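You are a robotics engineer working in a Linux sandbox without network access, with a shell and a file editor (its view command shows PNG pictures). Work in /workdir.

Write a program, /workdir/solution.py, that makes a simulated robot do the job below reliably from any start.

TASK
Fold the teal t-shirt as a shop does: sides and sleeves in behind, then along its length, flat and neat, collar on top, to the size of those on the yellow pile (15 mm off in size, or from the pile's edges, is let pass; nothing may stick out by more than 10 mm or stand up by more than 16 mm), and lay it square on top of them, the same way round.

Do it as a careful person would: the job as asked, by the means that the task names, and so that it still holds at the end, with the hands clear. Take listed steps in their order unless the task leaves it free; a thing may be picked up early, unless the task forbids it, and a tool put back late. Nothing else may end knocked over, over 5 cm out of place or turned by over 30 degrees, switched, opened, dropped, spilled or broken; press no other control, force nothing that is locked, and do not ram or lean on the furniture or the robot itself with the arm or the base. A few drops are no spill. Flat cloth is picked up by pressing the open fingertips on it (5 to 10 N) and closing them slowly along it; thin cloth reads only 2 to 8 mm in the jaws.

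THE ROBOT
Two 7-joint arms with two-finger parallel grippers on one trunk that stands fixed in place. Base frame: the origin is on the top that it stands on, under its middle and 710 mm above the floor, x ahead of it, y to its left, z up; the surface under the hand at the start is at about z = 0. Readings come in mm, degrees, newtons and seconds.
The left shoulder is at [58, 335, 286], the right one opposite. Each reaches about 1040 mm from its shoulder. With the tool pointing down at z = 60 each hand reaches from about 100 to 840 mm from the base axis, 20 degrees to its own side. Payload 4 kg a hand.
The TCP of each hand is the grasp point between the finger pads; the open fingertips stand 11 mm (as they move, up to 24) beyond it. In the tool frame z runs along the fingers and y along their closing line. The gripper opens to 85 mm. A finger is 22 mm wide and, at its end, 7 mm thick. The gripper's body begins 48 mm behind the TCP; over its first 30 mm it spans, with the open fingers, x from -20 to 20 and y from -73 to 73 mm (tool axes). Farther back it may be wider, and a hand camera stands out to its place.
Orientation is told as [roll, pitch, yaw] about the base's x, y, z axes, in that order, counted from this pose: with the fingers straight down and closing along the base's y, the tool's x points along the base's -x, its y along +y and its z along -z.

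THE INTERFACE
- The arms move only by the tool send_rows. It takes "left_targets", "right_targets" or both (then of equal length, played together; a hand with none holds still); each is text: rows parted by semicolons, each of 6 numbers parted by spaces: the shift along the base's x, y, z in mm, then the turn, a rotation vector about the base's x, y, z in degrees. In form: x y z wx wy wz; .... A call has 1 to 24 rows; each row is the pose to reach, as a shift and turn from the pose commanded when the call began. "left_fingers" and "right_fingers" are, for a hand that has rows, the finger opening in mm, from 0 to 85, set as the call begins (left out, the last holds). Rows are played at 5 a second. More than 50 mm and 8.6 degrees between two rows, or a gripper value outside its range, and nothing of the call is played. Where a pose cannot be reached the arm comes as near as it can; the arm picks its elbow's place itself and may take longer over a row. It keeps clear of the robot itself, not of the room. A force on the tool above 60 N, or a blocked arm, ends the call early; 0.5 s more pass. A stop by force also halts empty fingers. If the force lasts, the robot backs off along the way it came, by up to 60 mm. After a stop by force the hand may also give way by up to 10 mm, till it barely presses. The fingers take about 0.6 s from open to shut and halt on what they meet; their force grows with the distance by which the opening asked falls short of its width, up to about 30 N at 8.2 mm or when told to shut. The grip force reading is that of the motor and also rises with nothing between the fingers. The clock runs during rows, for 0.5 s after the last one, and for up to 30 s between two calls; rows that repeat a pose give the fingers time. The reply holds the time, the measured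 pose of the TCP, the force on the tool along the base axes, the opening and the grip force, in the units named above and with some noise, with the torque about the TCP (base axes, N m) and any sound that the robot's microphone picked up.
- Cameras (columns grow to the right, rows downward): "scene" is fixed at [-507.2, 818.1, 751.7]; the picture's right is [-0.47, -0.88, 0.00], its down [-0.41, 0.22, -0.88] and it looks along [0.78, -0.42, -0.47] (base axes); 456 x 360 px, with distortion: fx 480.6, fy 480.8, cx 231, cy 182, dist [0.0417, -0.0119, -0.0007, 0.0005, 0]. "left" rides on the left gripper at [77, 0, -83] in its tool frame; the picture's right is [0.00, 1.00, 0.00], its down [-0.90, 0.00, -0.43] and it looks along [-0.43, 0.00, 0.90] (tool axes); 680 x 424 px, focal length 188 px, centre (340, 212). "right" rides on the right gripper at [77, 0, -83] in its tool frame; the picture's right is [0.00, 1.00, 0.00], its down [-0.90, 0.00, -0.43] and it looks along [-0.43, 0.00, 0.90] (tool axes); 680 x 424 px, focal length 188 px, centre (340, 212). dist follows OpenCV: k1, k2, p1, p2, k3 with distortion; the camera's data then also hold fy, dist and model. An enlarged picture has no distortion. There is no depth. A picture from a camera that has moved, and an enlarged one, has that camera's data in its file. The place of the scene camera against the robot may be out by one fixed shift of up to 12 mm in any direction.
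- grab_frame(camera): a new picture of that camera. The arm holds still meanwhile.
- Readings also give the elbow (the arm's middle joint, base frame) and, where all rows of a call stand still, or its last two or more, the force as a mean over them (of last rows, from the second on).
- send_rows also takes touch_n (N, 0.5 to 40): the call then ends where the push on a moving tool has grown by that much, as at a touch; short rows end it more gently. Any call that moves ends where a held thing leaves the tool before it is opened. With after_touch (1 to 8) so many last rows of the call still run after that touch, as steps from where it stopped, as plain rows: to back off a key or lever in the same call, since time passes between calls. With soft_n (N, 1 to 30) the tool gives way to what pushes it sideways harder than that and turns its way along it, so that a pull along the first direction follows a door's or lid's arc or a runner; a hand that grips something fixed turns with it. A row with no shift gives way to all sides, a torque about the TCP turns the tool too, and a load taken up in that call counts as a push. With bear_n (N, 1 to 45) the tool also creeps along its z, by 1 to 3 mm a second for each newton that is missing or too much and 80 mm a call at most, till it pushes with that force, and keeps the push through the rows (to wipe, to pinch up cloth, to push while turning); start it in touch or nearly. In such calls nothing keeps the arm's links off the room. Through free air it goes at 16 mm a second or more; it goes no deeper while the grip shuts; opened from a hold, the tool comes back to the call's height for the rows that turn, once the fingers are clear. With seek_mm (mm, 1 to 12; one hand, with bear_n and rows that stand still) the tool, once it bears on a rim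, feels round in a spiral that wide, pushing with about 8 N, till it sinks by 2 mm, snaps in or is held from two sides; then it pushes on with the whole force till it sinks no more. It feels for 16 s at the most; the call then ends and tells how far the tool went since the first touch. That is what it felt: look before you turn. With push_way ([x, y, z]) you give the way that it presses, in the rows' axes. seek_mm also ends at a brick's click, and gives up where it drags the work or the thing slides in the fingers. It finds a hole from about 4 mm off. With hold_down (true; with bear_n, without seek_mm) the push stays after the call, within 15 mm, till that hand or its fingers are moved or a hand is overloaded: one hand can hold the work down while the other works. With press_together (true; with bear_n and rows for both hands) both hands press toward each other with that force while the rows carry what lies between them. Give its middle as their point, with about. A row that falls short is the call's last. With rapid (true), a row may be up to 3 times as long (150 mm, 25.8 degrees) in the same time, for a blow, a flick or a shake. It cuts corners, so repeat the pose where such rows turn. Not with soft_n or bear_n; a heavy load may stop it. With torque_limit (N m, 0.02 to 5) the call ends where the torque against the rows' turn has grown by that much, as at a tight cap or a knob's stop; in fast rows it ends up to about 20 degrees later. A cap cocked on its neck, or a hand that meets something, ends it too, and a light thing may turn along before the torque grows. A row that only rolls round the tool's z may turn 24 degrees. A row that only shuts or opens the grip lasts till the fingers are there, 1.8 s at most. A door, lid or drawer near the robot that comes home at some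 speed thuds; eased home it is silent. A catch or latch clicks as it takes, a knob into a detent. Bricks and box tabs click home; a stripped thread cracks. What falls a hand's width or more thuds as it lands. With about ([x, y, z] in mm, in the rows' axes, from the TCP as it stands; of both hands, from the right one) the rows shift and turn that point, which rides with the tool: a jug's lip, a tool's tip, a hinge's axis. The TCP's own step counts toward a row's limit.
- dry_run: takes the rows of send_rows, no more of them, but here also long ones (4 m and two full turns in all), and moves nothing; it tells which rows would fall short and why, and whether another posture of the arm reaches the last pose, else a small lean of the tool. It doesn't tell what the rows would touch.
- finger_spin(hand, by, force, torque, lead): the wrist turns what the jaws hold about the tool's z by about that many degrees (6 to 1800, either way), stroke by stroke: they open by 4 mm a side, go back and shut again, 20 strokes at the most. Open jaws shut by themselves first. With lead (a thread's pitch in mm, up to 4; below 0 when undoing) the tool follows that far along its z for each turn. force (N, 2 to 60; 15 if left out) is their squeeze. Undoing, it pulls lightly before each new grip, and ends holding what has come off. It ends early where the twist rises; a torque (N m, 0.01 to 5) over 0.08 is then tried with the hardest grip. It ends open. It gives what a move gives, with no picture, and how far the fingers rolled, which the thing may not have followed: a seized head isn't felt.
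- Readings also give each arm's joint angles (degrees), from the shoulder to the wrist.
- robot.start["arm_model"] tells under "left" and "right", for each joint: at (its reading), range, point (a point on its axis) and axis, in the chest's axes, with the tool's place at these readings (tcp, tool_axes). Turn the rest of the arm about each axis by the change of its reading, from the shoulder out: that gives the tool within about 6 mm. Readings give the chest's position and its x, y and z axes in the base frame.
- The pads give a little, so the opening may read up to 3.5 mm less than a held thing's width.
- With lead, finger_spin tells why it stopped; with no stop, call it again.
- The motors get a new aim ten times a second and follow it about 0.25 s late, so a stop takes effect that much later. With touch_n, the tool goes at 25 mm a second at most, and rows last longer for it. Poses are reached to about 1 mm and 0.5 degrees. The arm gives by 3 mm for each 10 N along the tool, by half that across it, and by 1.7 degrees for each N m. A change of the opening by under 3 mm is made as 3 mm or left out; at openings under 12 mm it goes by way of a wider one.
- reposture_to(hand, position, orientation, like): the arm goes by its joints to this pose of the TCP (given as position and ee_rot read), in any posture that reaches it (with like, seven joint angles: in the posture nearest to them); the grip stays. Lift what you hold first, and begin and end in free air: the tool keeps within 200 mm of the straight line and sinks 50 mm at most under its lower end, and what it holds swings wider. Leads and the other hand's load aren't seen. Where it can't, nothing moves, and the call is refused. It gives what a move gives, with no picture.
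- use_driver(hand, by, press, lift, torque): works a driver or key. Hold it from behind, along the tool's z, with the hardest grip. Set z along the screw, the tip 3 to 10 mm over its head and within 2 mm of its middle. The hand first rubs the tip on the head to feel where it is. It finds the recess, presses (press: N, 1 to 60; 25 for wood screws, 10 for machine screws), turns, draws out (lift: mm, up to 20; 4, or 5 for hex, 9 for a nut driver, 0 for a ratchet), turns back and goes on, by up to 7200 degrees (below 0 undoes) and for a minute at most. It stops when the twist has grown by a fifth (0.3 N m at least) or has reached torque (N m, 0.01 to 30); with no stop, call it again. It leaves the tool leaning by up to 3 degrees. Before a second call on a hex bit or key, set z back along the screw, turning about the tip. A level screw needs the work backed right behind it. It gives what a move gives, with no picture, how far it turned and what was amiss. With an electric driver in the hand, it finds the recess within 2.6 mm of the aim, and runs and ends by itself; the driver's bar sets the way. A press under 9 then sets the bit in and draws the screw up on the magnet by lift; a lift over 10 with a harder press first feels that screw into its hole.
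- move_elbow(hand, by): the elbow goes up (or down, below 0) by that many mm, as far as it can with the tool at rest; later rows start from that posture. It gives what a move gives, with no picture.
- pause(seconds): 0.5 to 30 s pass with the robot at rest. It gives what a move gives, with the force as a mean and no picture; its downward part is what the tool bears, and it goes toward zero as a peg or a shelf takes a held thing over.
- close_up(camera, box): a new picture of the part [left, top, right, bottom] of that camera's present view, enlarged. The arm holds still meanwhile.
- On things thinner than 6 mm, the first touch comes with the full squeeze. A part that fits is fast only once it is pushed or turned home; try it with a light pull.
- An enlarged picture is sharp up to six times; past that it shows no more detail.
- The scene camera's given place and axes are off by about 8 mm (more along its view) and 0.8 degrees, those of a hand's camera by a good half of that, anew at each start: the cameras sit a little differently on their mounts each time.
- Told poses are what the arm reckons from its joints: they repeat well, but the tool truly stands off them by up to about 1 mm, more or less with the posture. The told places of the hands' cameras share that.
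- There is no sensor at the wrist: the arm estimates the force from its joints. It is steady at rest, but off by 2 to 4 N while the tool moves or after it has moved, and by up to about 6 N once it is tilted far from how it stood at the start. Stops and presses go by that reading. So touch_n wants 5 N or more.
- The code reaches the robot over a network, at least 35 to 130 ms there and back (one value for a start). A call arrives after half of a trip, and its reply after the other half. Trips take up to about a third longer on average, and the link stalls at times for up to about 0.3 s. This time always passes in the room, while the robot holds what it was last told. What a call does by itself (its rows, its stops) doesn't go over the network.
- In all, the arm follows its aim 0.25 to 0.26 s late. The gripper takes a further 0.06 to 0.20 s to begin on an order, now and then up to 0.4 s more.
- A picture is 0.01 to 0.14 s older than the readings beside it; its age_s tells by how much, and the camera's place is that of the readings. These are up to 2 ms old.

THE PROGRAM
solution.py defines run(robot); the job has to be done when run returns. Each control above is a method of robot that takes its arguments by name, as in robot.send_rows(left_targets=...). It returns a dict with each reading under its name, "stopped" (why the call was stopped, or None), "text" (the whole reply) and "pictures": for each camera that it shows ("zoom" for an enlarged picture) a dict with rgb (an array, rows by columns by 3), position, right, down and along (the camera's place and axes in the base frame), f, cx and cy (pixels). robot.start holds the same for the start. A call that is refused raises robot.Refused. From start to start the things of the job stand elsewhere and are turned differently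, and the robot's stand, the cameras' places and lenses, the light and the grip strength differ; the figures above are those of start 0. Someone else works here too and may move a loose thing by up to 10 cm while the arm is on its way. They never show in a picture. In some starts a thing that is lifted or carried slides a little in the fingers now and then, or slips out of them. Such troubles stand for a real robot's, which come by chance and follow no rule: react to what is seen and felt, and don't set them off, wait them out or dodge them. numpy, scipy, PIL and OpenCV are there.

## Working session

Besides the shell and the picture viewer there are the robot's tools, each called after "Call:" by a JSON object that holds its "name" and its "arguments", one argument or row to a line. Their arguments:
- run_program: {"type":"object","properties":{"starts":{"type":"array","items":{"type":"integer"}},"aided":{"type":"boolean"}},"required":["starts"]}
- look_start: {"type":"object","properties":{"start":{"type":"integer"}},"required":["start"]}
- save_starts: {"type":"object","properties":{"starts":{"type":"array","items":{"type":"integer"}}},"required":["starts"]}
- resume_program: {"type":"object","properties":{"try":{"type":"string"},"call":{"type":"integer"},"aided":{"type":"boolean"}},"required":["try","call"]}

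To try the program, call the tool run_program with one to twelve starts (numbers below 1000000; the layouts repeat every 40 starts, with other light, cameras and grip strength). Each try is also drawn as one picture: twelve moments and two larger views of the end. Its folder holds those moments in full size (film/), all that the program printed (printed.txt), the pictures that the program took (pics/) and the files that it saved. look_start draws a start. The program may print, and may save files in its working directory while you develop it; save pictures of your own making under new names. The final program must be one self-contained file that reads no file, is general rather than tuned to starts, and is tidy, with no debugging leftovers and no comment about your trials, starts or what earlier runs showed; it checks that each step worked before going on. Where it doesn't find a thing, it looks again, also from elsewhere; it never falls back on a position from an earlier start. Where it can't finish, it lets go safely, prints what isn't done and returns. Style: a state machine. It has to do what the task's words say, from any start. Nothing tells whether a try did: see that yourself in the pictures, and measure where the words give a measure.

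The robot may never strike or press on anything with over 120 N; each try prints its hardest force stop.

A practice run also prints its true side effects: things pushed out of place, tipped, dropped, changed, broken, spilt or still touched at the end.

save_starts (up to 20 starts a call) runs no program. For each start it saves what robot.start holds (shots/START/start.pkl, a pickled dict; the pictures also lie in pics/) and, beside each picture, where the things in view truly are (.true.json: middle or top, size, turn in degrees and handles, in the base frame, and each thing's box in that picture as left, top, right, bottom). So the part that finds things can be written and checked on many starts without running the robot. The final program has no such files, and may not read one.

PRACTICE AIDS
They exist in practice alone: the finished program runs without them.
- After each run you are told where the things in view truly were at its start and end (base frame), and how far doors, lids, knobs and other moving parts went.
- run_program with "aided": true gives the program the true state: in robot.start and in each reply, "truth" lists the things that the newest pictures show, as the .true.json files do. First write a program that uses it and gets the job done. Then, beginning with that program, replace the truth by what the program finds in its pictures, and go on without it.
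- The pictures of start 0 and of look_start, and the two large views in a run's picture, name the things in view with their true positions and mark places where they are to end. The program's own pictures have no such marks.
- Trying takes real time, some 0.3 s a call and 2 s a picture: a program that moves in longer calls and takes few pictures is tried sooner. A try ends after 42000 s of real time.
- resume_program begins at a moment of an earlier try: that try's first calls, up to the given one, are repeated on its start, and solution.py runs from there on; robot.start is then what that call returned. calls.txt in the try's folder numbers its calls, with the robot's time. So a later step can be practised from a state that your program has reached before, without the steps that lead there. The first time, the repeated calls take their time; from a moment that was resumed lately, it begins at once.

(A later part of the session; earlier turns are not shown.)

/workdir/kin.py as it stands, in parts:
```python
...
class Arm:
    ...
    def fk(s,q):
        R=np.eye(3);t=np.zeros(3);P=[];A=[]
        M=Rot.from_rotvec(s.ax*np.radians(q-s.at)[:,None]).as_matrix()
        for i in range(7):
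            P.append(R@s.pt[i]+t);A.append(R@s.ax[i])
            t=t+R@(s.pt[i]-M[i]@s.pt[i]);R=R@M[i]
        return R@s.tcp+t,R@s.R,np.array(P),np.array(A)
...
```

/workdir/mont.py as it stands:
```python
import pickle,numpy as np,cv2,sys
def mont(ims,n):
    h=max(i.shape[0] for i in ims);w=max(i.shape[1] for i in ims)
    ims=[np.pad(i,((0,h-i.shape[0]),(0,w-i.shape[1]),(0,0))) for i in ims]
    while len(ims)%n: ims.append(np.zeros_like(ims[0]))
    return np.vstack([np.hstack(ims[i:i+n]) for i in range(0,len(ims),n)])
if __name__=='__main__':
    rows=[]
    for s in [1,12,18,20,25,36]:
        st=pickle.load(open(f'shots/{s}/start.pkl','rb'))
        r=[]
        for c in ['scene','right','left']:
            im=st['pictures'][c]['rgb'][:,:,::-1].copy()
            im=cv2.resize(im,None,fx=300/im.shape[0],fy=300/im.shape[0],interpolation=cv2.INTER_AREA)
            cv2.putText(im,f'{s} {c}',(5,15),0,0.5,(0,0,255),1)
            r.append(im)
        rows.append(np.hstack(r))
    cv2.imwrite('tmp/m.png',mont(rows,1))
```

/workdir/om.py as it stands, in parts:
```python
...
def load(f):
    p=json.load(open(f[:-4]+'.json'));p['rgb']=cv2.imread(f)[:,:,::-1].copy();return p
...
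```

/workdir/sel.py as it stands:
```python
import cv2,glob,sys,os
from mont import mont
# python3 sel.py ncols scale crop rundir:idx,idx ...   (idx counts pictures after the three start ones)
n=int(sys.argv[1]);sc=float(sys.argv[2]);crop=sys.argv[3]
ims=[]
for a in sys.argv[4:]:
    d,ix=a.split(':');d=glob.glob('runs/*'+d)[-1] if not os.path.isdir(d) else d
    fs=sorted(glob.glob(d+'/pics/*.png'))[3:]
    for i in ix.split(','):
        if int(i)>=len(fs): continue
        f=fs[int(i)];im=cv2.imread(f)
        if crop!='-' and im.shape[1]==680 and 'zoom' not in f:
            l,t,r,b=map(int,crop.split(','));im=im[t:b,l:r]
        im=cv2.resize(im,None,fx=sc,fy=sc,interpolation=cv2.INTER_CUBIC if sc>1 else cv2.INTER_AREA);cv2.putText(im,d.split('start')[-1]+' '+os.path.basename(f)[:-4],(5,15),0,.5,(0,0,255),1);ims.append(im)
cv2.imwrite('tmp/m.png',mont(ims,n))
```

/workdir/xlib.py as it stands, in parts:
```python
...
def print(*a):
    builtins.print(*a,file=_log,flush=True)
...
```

View /workdir/tmp/m1.png

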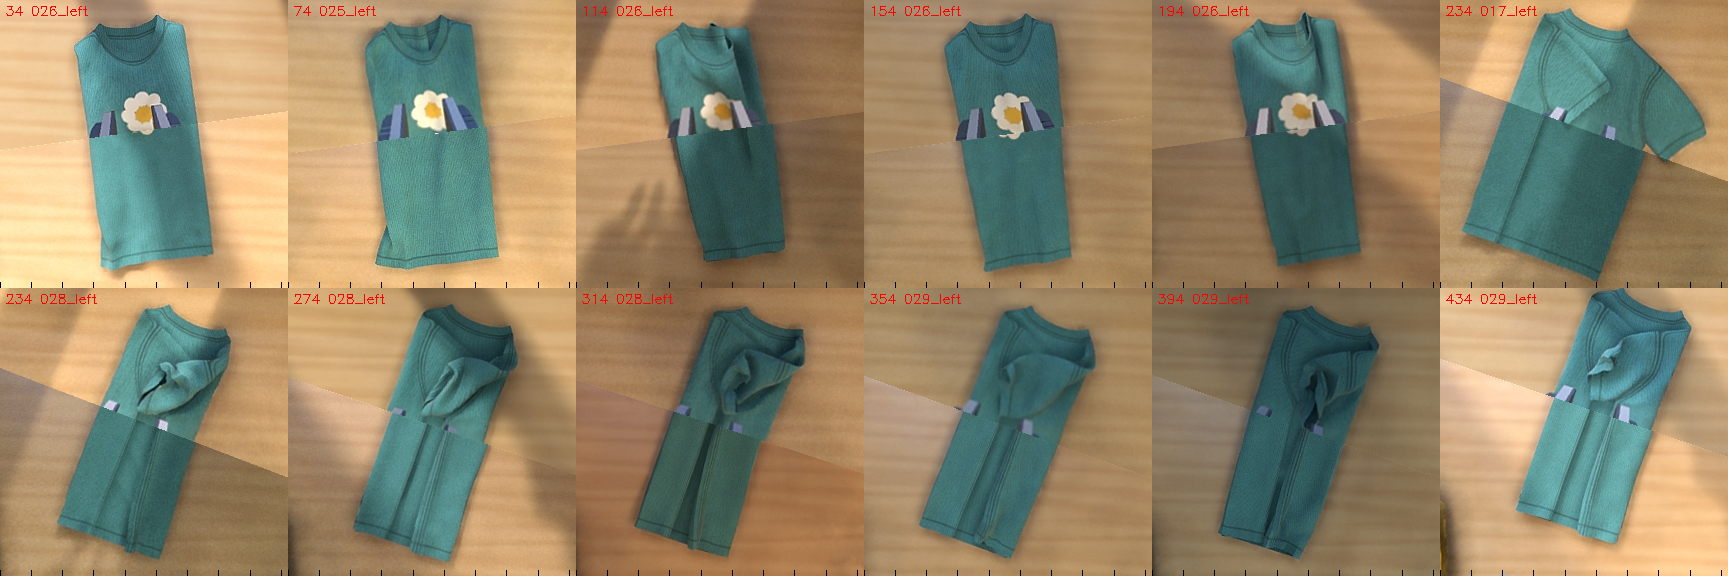

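View /workdir/tmp/m.png

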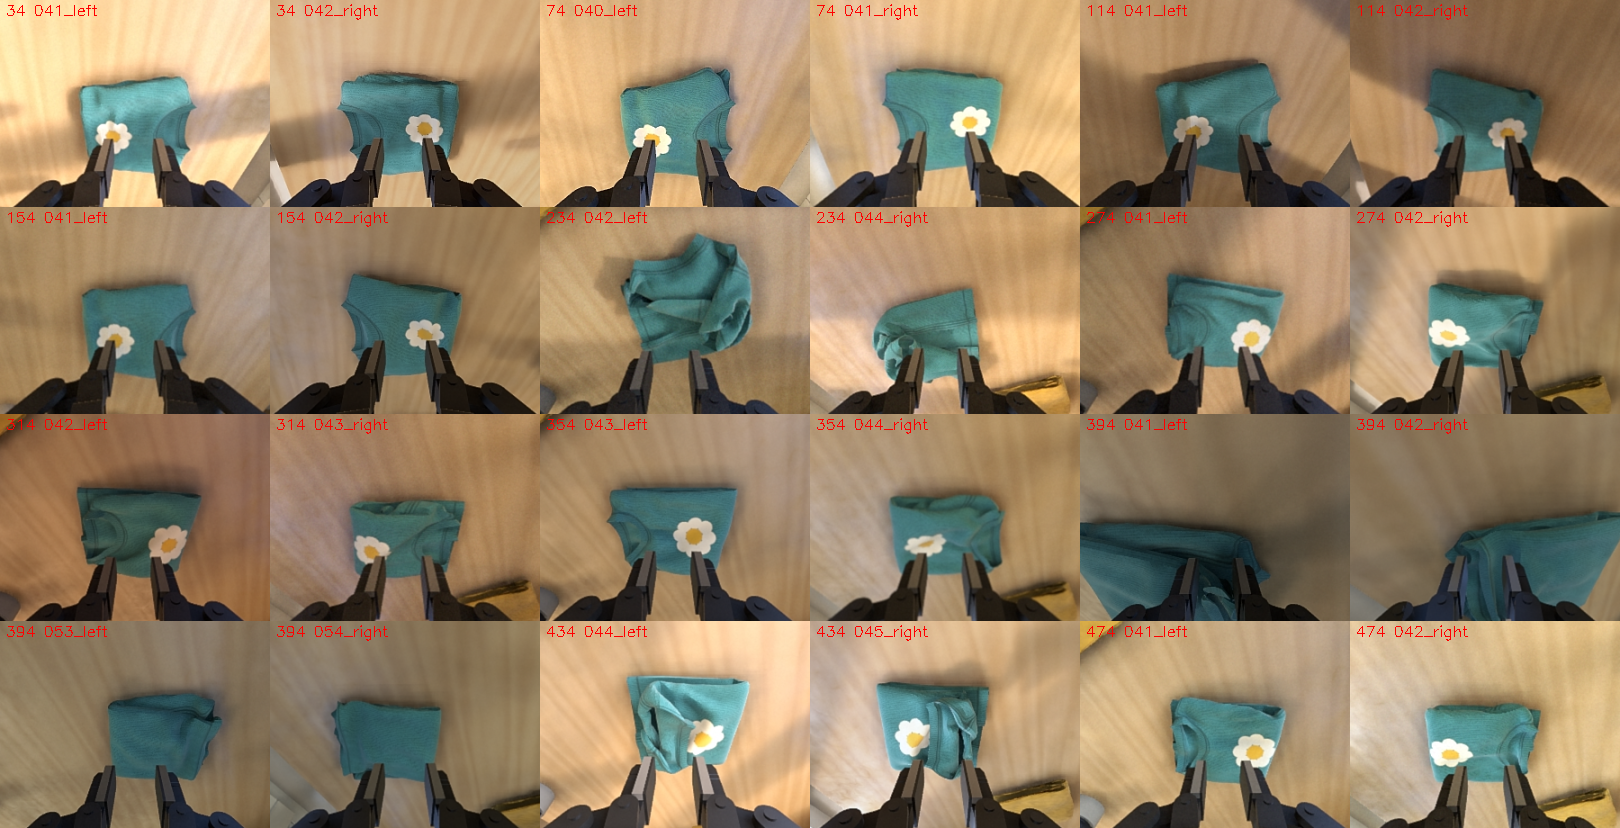

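```bash
cd /workdir && for n in 74 154 194; do ls runs/009_start$n/pics | grep png | tail -n +4 | tr '\n' ' '; echo; done; python3 - <<'E'
import ast,numpy as np
for n in (34,74,154,194):
    tag='';print(n)
    for l in open(f'runs/009_start{n}/log.txt'):
        if ' t=' in l and not l.startswith(' '): tag=l.split(' t=')[0]
        if l.startswith('   T {') and tag in('up','over','edge','down','end'):
            t=ast.literal_eval(l[5:]);f=lambda p:'(%d %d %d)'%tuple(p)
            print(' ',tag,'top',t['top_z'],'c',f(t['centre']),'out',*map(f,t['corners']),'own',*map(f,t['own_corners']),'neck',f(t['neck']))
E
python3 sel.py 5 .55 - 009_start34:12,13,14,15,16,17,18,19 009_start74:8,9,10,11,12,13,14,15,16,17,18,19 009_start194:4,5,6,7,8,9,10,11,12,14
```

```text
014_left.png 015_right.png 025_left.png 026_right.png 034_left.png 035_right.png 040_left.png 041_right.png 049_left.png 051_left.png 052_right.png 055_left.png 056_right.png 059_left.png 060_right.png 063_left.png 064_right.png 067_left.png 068_right.png 069_zoom.png 
014_left.png 015_right.png 026_left.png 027_right.png 035_left.png 036_right.png 041_left.png 042_right.png 052_left.png 053_right.png 059_left.png 061_left.png 062_right.png 064_left.png 065_right.png 069_left.png 070_right.png 071_zoom.png 
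014_left.png 015_right.png 026_left.png 027_right.png 037_left.png 038_right.png 040_left.png 041_right.png 045_left.png 046_right.png 048_left.png 049_right.png 053_left.png 054_right.png 055_zoom.png 
34
  up top 214.0 c (614 10 121) out (569 -78 40) (662 -75 35) (654 109 55) (584 103 27) own (604 99 23) (615 -56 22) (600 35 73) (618 5 84) neck (645 18 26)
  edge top 104.0 c (394 366 35) out (330 277 78) (491 285 15) (453 473 6) (302 429 64) own (453 473 6) (482 306 6) (428 398 6) (429 366 10) neck (486 384 4)
  down top 77.0 c (246 346 50) out (174 251 51) (341 252 30) (312 464 36) (147 412 53) own (316 453 34) (344 297 29) (287 380 46) (286 346 50) neck (332 361 26)
  end top 72.0 c (247 346 49) out (174 250 46) (341 252 30) (311 464 33) (146 412 50) own (316 453 32) (344 297 29) (287 381 46) (287 347 50) neck (333 362 25)
74
  up top 212.0 c (611 5 118) out (565 -84 37) (646 -84 36) (642 108 74) (560 97 17) own (569 102 12) (602 -43 19) (597 22 64) (610 16 77) neck (621 16 30)
  up top 249.0 c (531 7 140) out (513 -58 208) (604 -62 84) (555 94 82) (485 55 204) own (495 46 36) (510 -32 25) (540 18 71) (549 18 83) neck (578 -21 76)
  over top 248.0 c (598 395 138) out (567 337 187) (677 331 89) (613 491 82) (546 437 198) own (569 413 33) (581 346 22) (612 404 63) (616 411 78) neck (645 368 77)
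  edge top 102.0 c (412 364 37) out (475 256 12) (459 472 15) (336 420 63) (352 299 59) own (464 400 2) (467 330 7) (480 376 7) (476 394 18) neck (490 339 21)
  down top 88.0 c (259 350 54) out (326 247 42) (346 423 33) (170 400 49) (182 290 48) own (346 423 33) (336 319 55) (339 364 53) (318 396 52) neck (330 338 82)
  end top 82.0 c (261 350 54) out (328 246 43) (346 429 31) (171 401 49) (170 306 50) own (346 429 31) (338 318 51) (340 364 50) (319 399 50) neck (335 337 74)
154
  up top 201.0 c (514 -5 104) out (467 -88 29) (565 -93 22) (541 100 37) (476 74 17) own (505 67 2) (508 -40 14) (501 6 42) (518 4 58) neck (540 0 8)
  edge top 114.0 c (390 361 41) out (330 284 95) (474 261 10) (452 468 16) (303 421 71) own (459 438 11) (458 322 7) (437 378 5) (430 369 17) neck (480 367 2)
  down top 79.0 c (244 343 52) out (178 256 66) (339 254 61) (316 451 36) (147 405 52) own (322 431 34) (328 317 50) (302 364 46) (287 350 54) neck (331 353 32)
  end top 73.0 c (244 342 51) out (165 252 55) (340 250 53) (315 451 32) (146 405 51) own (321 431 31) (331 314 46) (302 364 46) (288 350 54) neck (332 351 32)
194
  up top 260.0 c (561 -5 153) out (525 -70 78) (618 -89 93) (601 79 75) (482 -3 40) own (492 -6 36) (557 -13 74) (552 23 118) (556 16 74) neck (574 -32 72)
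  over top 258.0 c (601 399 148) out (659 319 91) (655 477 66) (544 461 102) (533 374 40) own (543 378 35) (597 392 74) (590 430 118) (592 481 37) neck (612 371 72)
  edge top 114.0 c (405 372 38) out (480 284 10) (482 457 13) (367 457 36) (345 292 99) own (458 371 1) (465 368 12) (434 415 22) (438 469 1) neck (473 351 8)
  down top 85.0 c (255 352 50) out (173 270 70) (332 263 47) (327 481 7) (201 428 48) own (362 376 31) (320 352 48) (281 389 61) (334 467 5) neck (327 340 46)
  end top 86.0 c (253 351 50) out (162 263 49) (331 261 46) (324 482 7) (200 429 46) own (361 377 31) (320 351 48) (280 389 61) (332 469 5) neck (326 338 45)
```

View /workdir/tmp/m.png

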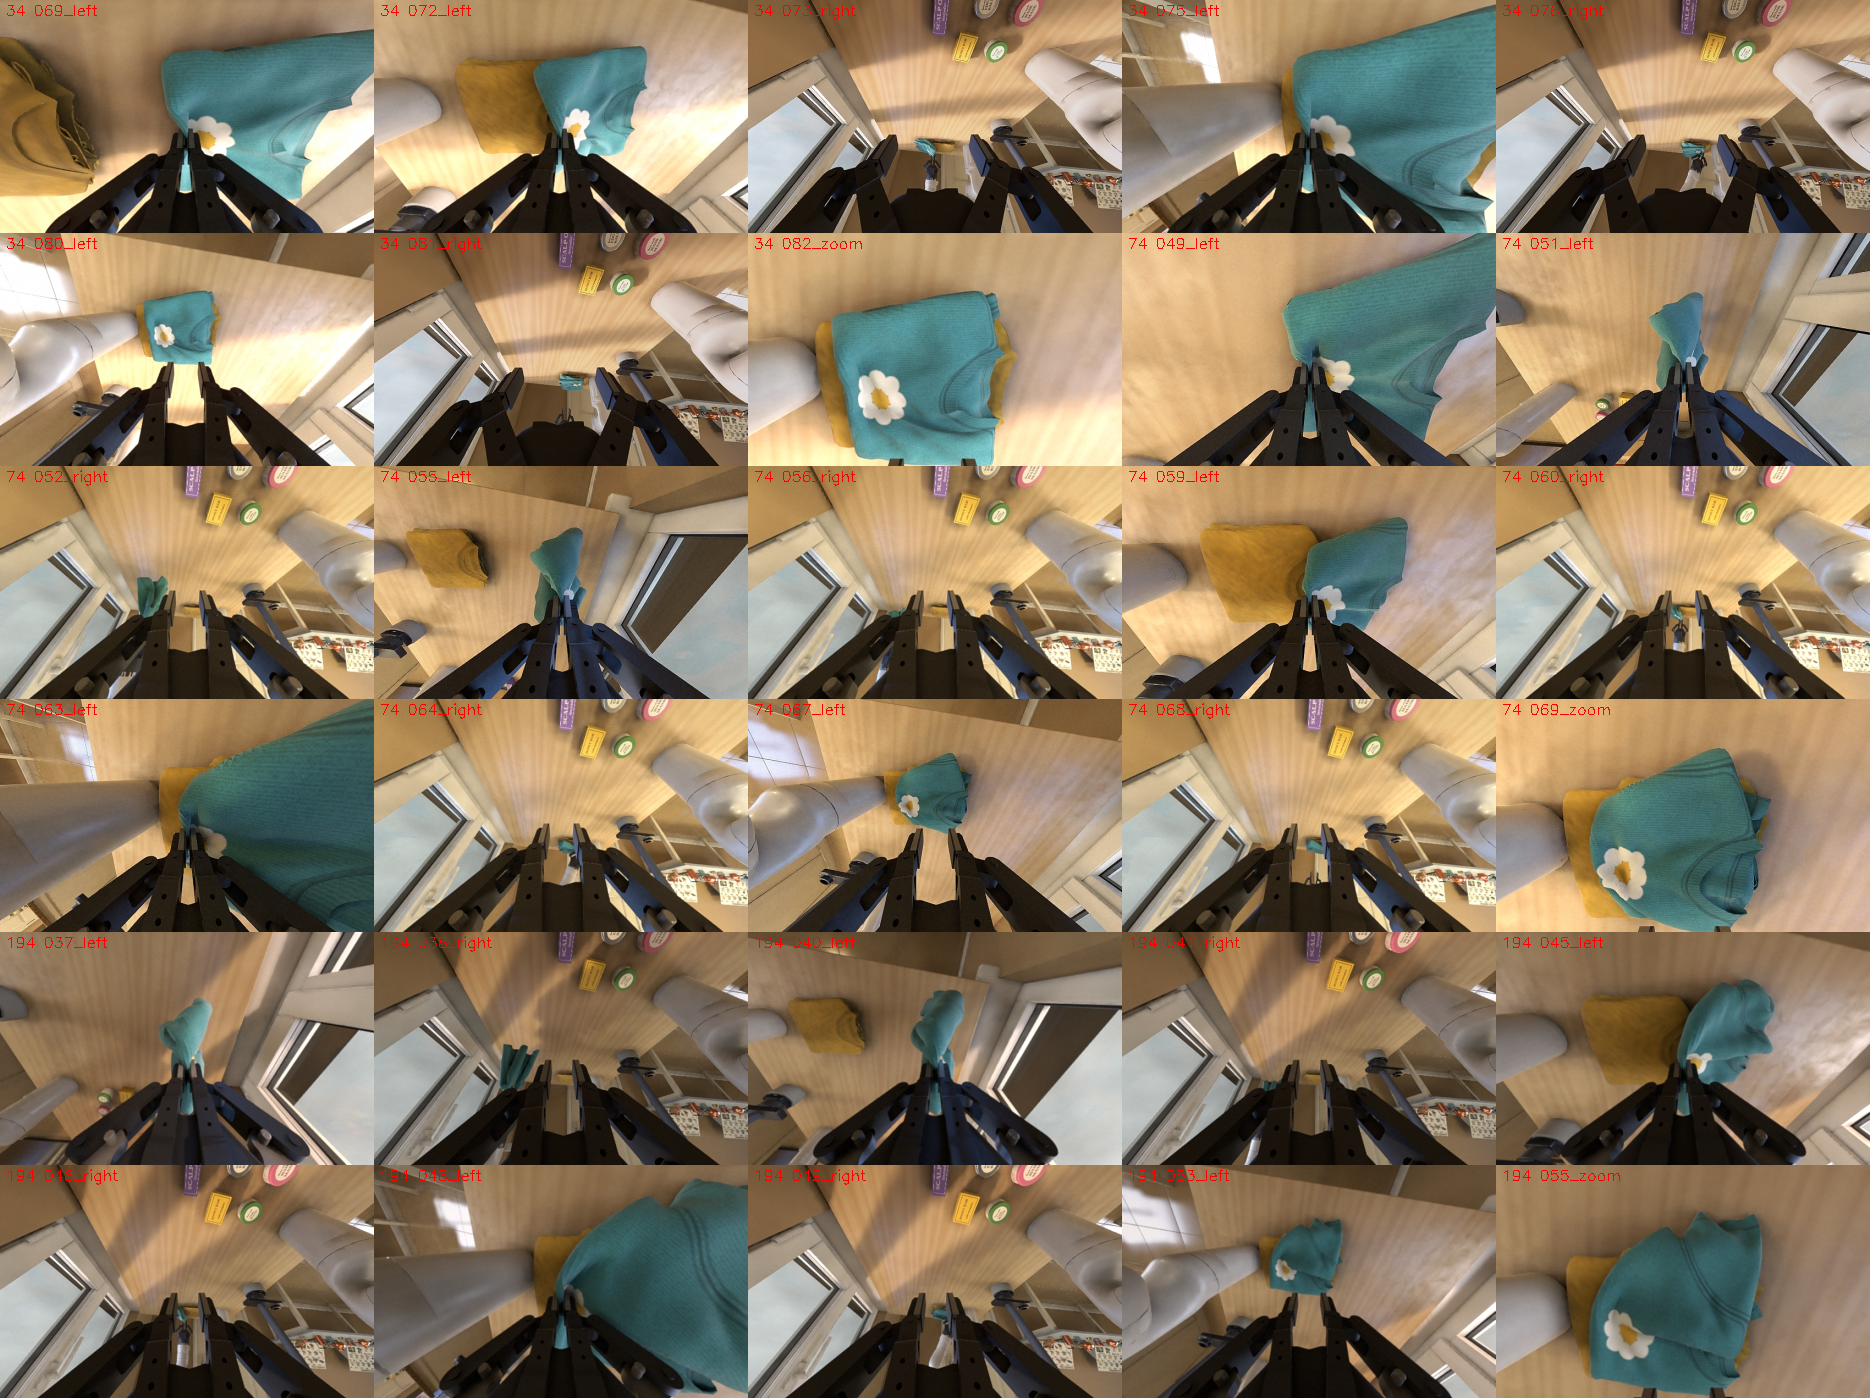

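```bash
cd /workdir && grep -B7 -A4 STOP runs/009_start394/log.txt | cut -c1-210; python3 - <<'E'
import pickle,numpy as np
np.set_printoptions(suppress=True,linewidth=150)
for n in (0,25):
    s=pickle.load(open(f'shots/{n}/start.pkl','rb'))
    for h in ('left','right'):
        m=s['arm_model'][h];print(h,m['at'],m['point'][:2],m['axis'][:2],m['tcp'])
exec(open('xlib.py').read().split('import builtins')[0]);exec(open('kin.py').read())
for h in H:
    a=Arm(s,h);t,R,P,A=a.fk(np.zeros(7));print(h,t.round(1),R.round(2),P.round(1),A.round(2),sep='\n')
E
grep -h -A2 "^shut" runs/009_start{34,74,114,154}/log.txt | grep -v "^--" | cut -c1-125 | head -24
```

```text
shut t=69.4 real 1599 stop None
     left [343.6, 149.8, 26.2] [0.4, -9.2, -109.8] F [1.5, -0.7, 7.8] op 1.7 35.8 J [23.1, 34.4, -1.0, 129.2, -29.5, 17.6, -65.8]
     right [296.1, 20.9, 26.5] [0.0, -9.4, 70.0] F [0.2, -1.8, 5.5] op 3.2 36.1 J [61.7, 37.1, 10.6, 120.7, -34.0, 16.2, -131.5]
off t=78.1 real 1909 stop None
     left [651.2, 39.4, 41.7] [-15.0, -8.8, -107.5] F [0.4, 0.5, 0.7] op 25.5 0.1 J [22.0, 84.3, 14.9, 3.6, -24.7, 106.6, -94.1]
     right [616.1, -97.4, 67.1] [14.9, -8.7, 67.7] F [0.4, 0.2, -0.6] op 26.4 0.0 J [22.4, 58.3, 18.3, 60.7, -32.3, 73.7, -110.2]
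   T {'centre': [562.0, -1.0, 14.0], 'corners': [[624.0, -97.0, 13.0], [672.0, 49.0, 4.0], [509.0, 97.0, 14.0], [455.0, -44.0, 18.0]], 'top_z': 42.0, 'own_corners': [[644.0, -46.0, 5.0], [657.0, 0.0, 6.0], [582
STOP stopped in row 4 (left hand): the force on the tool passed its limit at 88 N (the readings are from after the stop); the commanded pose is now the measured one
bear t=81.2 real 2075 stop None
     left [634.6, 38.1, 20.4] [-13.1, -9.0, -108.0] F [1.3, 0.9, 8.7] op 42.9 1.2 J [25.5, 74.3, 14.5, 31.1, -23.2, 88.8, -87.6]
     right [606.7, -79.0, 23.2] [13.4, -10.0, 67.7] F [0.2, -2.2, 7.4] op 41.5 1.0 J [24.2, 59.8, 16.9, 66.4, -34.2, 64.7, -108.3]
shut t=86.7 real 2392 stop None
left [-20.58, 22.39, 29.12, 77.97, -10.77, 82.34, -130.71] [[60.0, 330.0, -128.3], [58.1, 335.0, 0.0]] [[0.0, 0.0, -1.0], [-0.3515, 0.9362, 0.0]] [418.8, 625.0, 35.5]
right [47.47, 38.66, 1.04, 59.59, -0.63, 81.77, 133.45] [[60.0, -330.0, -128.3], [64.0, -333.6, 0.0]] [[0.0, 0.0, 1.0], [-0.7369, 0.676, 0.0]] [450.8, 90.5, -26.1]
left [-52.19, 30.65, -81.31, 96.21, 30.77, 80.14, 146.44] [[60.0, 330.0, -128.3], [55.8, 333.3, 0.0]] [[0.0, 0.0, -1.0], [-0.79, 0.6131, 0.0]] [435.7, 325.4, 5.6]
right [-6.49, 33.44, -42.54, 83.93, 23.1, 71.58, 141.35] [[60.0, -330.0, -128.3], [59.4, -335.3, 0.0]] [[0.0, 0.0, 1.0], [0.113, 0.9936, 0.0]] [515.8, -171.1, -52.8]
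left
[  59.9  328.6 1330.5]
[[-1.  0.  0.]
 [-0. -1.  0.]
 [ 0.  0.  1.]]
[[  60.1  330.   157.5]
 [  60.1  335.3  285.8]
 [  60.1  341.7  496.2]
 [  60.   335.3  706.5]
 [  59.9  328.9  915. ]
 [  60.   328.7 1021. ]
 [  59.9  328.6 1188.4]]
[[ 0.  0. -1.]
 [ 0.  1.  0.]
 [-0.  0.  1.]
 [ 0.  1. -0.]
 [ 0.  0.  1.]
 [ 0.  1. -0.]
 [ 0.  0.  1.]]
right
[  60.1 -328.7 1330.4]
[[-1. -0.  0.]
 [ 0. -1. -0.]
 [ 0. -0.  1.]]
[[  60.1 -330.   157.5]
 [  60.1 -335.3  285.8]
 [  60.1 -341.8  496.2]
 [  60.1 -335.4  706.6]
 [  60.1 -329.   915. ]
 [  60.1 -328.8 1020.9]
 [  60.1 -328.7 1188.4]]
[[ 0.  0.  1.]
 [-0.  1.  0.]
 [-0.  0. -1.]
 [ 0.  1.  0.]
 [-0.  0. -1.]
 [-0.  1.  0.]
 [-0.  0. -1.]]
shut t=29.3 real 415 stop None
     left [253.6, -105.7, 26.4] [0.2, -0.1, -172.0] F [0.6, 1.7, 7.2] op 3.1 42.2 J [65.0, 43.7, -1.1, 100.2, 0.9, 35.9, -74.
     right [574.4, -60.9, 26.5] [-0.1, 0.4, -172.1] F [-2.1, 1.2, 8.0] op 3.9 15.7 J [28.0, 53.2, 1.0, 76.7, -0.9, 49.7, -19.
shut t=49.0 real 1264 stop None
     left [232.3, 15.1, 26.5] [0.0, -0.1, -172.0] F [1.0, 1.3, 6.9] op 3.5 8.8 J [60.6, 35.5, -0.5, 123.0, 0.5, 21.5, -69.4]
     right [550.5, 66.1, 26.3] [0.0, 0.3, -172.2] F [-0.7, 1.5, 6.8] op 3.5 14.4 J [39.3, 59.3, 0.9, 62.4, -0.8, 58.1, -30.6]
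shut t=67.2 real 1751 stop None
     left [402.2, 64.1, 29.0] [0.3, -6.1, -83.6] F [0.9, -0.9, 7.7] op 3.9 42.9 J [43.6, 38.9, 12.9, 113.9, -28.7, 26.6, -104
     right [418.7, -87.5, 28.5] [0.0, -6.2, 96.2] F [0.1, 0.1, 6.9] op 4.3 42.7 J [38.8, 39.6, 12.7, 112.2, -28.8, 29.6, -87.
shut t=107.0 real 2739 stop None
     left [479.4, 371.1, 28.1] [0.8, 0.0, -80.4] F [0.4, 1.1, 8.1] op 3.5 42.7 J [5.8, 39.6, 16.6, 112.5, -21.2, 30.0, -74.0]
     right [399.8, -329.5, 327.5] [-3.5, -24.6, 98.6] F [-1.1, 0.4, 0.2] op 85.0 0.1 J [10.8, 9.3, 37.7, 99.6, -27.7, 85.8, -
shut t=25.3 real 210 stop None
     left [252.7, -93.6, 26.3] [0.0, 0.3, -172.0] F [0.6, 0.6, 8.0] op 4.1 20.7 J [65.3, 42.9, -0.4, 102.5, 0.9, 34.5, -74.3]
     right [575.4, -64.0, 26.4] [-0.3, 0.3, -172.1] F [1.3, -1.3, 7.9] op 3.6 20.5 J [27.0, 53.2, -0.1, 76.8, -0.1, 49.6, -19
shut t=44.9 real 1132 stop None
     left [235.8, 6.5, 26.5] [0.3, 0.1, -172.1] F [2.0, -0.6, 6.9] op 3.6 6.2 J [61.3, 35.9, 0.0, 121.8, -0.1, 22.0, -69.2]
     right [552.8, 64.9, 26.3] [0.1, 0.1, -172.2] F [-1.1, 0.5, 6.7] op 4.1 20.4 J [38.7, 59.6, 0.2, 61.7, -0.1, 58.7, -30.8]
shut t=66.1 real 1765 stop None
     left [409.7, 72.3, 27.6] [0.4, -6.0, -85.7] F [0.8, -0.6, 6.7] op 4.8 20.3 J [42.2, 39.2, 13.2, 113.4, -29.4, 27.1, -100
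     right [421.0, -79.2, 28.4] [-0.4, -6.1, 94.3] F [2.2, -1.5, 6.2] op 7.7 6.6 J [39.9, 39.8, 12.9, 111.5, -28.5, 29.5, -90
shut t=85.3 real 2460 stop None
     left [401.3, -9.5, 28.2] [0.4, -0.1, -82.7] F [4.0, -0.2, 7.8] op 3.6 20.7 J [57.6, 44.8, 19.8, 99.9, -22.0, 38.8, -123.
     right [399.2, -329.7, 326.9] [-3.7, -24.7, 98.8] F [2.4, -2.0, 0.8] op 29.6 0.0 J [10.7, 9.3, 37.7, 99.8, -27.8, 85.7, -
```

```bash
cd /workdir; ls; wc -l *.py; cat xlib.py
```

```text
e1.py
e2.py
e3.py
e4.py
e5.py
kin.py
mock0.py
mont.py
om.py
ortho.py
ov.py
pics
pm.py
runs
sel.py
shots
solution.py
start0
t.py
tmp
tr.py
xlib.py
   19 e1.py
   22 e2.py
   23 e3.py
   99 e4.py
  149 e5.py
   58 kin.py
   29 mock0.py
   18 mont.py
   32 om.py
   38 ortho.py
   18 ov.py
    8 pm.py
   15 sel.py
  325 solution.py
   24 t.py
   10 tr.py
  118 xlib.py
 1005 total
import time, pickle
import numpy as np, cv2
from scipy.spatial.transform import Rotation as Rot
H=('left','right')
def rot(yaw=0,pitch=0,roll=0): return Rot.from_euler('xyz',[roll,pitch,yaw],degrees=True)
class X:
    def __init__(s,robot):
        s.r=robot; s.last=robot.start; s.n=0; s.t0=time.time()
        s.cmd={}
        for h in H: s.sync(h)
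    def pos(s,h): return np.array(s.last[h+'_position'],float)
    def ori(s,h): return Rot.from_euler('xyz',s.last[h+'_ee_rot'],degrees=True)
    def sync(s,h): s.cmd[h]=(s.pos(h),s.ori(h))
    def show(s,tag=''):
        l=s.last
        print(tag,'t=%.1f'%l['time'],'real %.0f'%(time.time()-s.t0),'stop',l.get('stopped'))
        for h in H: print('    ',h,l[h+'_position'],l[h+'_ee_rot'],'F',l[h+'_ft_force'],'op',l[h+'_opening'],l[h+'_grasp_force'],'J',l[h+'_joint angles'])
    def rows(s,paths,fingers=None,**kw):
        n=max(len(p) for p in paths.values())
        paths={h:list(p)+[p[-1]]*(n-len(p)) for h,p in paths.items()}
        for i in range(0,n,16):
            a={}
            for h,p in paths.items():
                p0,r0=s.cmd[h]
                a[h+'_targets']='; '.join(' '.join('%.2f'%v for v in np.r_[q-p0,(r*r0.inv()).as_rotvec(degrees=True)]) for q,r in p[i:i+16])
                if fingers and h in fingers: a[h+'_fingers']=float(fingers[h])
            try: s.last=s.r.send_rows(**a,**kw)
            except s.r.Refused as e:
                print('REFUSED',e)
                if 'broke' not in str(e): raise
                s.last=s.r.pause(seconds=.5)
                for h in paths: s.sync(h)
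                j=i+int(np.argmin([sum(np.linalg.norm(p[k][0]-s.pos(h)) for h,p in paths.items()) for k in range(i,min(n,i+16))]))
                return s.rows({h:p[j:] for h,p in paths.items()},fingers,**kw)
            for h,p in paths.items(): s.cmd[h]=p[i:i+16][-1]
            if s.last['stopped']:
                print('STOP',s.last['stopped'])
                for h in paths: s.sync(h)
                break
        return s.last
    def line(s,goals,step=40,turn=8,n=None,start=None):
        start=start or s.cmd
        goals={h:(np.array(g[0],float),g[1] if g[1] is not None else start[h][1]) for h,g in goals.items()}
        if n is None:
            n=1
            for h,(p,r) in goals.items():
                n=max(n,int(np.ceil(np.linalg.norm(p-start[h][0])/step)),int(np.ceil(np.degrees((r*start[h][1].inv()).magnitude())/turn)))
        out={}
        for h,(p,r) in goals.items():
            p0,r0=start[h]; w=(r*r0.inv()).as_rotvec()
            out[h]=[(p0+(p-p0)*k/n,Rot.from_rotvec(w*k/n)*r0) for k in range(1,n+1)]
        return out
    def go(s,goals,step=40,fingers=None,n=None,**kw):
        return s.rows(s.line(goals,step,n=n),fingers,**kw)
    def way(s,pts,step=30,fingers=None,**kw):
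        st=dict(s.cmd);out={h:[] for h in pts[0]}
        for g in pts:
            l=s.line(g,step,start=st)
            for h in l: out[h]+=l[h]; st[h]=l[h][-1]
        return s.rows(out,fingers,**kw)
    def hold(s,hands,n,fingers=None,**kw):
        return s.rows({h:[s.cmd[h]]*n for h in hands},fingers,**kw)
    def pic(s,cam,name=None,box=None):
        r=s.r.grab_frame(camera=cam) if box is None else s.r.close_up(camera=cam,box=box)
        p=list(r['pictures'].values())[0]
        if name:
            pickle.dump(p,open(name+'.pkl','wb'))
        if 'truth' in r:
            for t in r['truth'] if isinstance(r['truth'],list) else [r['truth']]:
                if 'teal' in str(t.get('name','teal')): print('   truth',t)
        return p
def tilt(d,deg):
    "tool body leans toward horizontal direction d"
    ax=np.cross([0,0,1.],d); return Rot.from_rotvec(np.radians(deg)*ax/np.linalg.norm(ax))
def frame(robot):
    t=[t for t in robot.start['truth'] if t['name'].startswith('teal')][0]
    c=np.array(t['own_corners']);o=(c[0]+c[1])/2;o[2]=0
    U=np.array(t['neck'])-o;U[2]=0;U/=np.linalg.norm(U);V=np.cross([0,0,1],U)
    return o,U,V,np.degrees(np.arctan2(U[1],U[0]))
Z=np.array([0,0,1.])

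import builtins
_log=open('log.txt','w') if 'start' in __import__('os').getcwd() else None
def print(*a):
    builtins.print(*a,file=_log,flush=True)
def D(a): return np.array([np.cos(np.radians(a)),np.sin(np.radians(a)),0])
def ang(v): return np.degrees(np.arctan2(v[1],v[0]))
def flat(p): return np.array([p[0],p[1],0.])
class F:
    def __init__(s,o,a): s.o=flat(o);s.a=a;s.U=D(a);s.V=D(a+90)
    def __call__(s,u,v,z=0): return s.o+u*s.U+v*s.V+z*Z
    def near(s,o,a,d=60):
        ok=np.linalg.norm(flat(o)-s.o)<d and abs((a-s.a+180)%360-180)<20
        print('   frame expected',s.o.round(),round(s.a),'seen',flat(o).round(),round(a,1),ok)
        return F(o,s.a+(a-s.a+180)%360-180) if ok else s
def teal(x,cams=('left',)):
    out=None
    for c in cams:
        r=x.r.grab_frame(camera=c)
        for t in r['truth']:
            if t['name'].startswith('teal'): out=t
    print('   T',{k:out[k] for k in ('centre','corners','top_z','own_corners','neck')} if out else None)
    return out
def bear(x,hands,n=7):
    x.rows({h:[(x.cmd[h][0]-[0,0,1.5*k],x.cmd[h][1]) for k in (1,2,2)] for h in hands},bear_n=n); x.show('bear')
    for h in hands: x.cmd[h]=(x.pos(h),x.cmd[h][1])
def pinch(x,hands,n=7):
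    bear(x,hands,n)
    x.hold(hands,1,fingers={h:0 for h in hands},bear_n=n); x.show('shut')
    for h in hands: x.cmd[h]=(x.pos(h),x.cmd[h][1])
def strip_frame(f,t):
    if not t: return f
    c=np.array(t['corners']);n=flat(t['neck']);c=c[np.argsort(c@f.U)];hm=flat(c[0]+c[1])/2
    return f.near(hm,ang(n-hm))
def packet_frame(f,t):
    if not t: return f
    c=np.array(t['corners']);n=flat(t['neck']);c=c[np.argsort(c@f.U)];hm=flat(c[0]+c[1])/2
    return f.near(hm,ang(n-hm))
```

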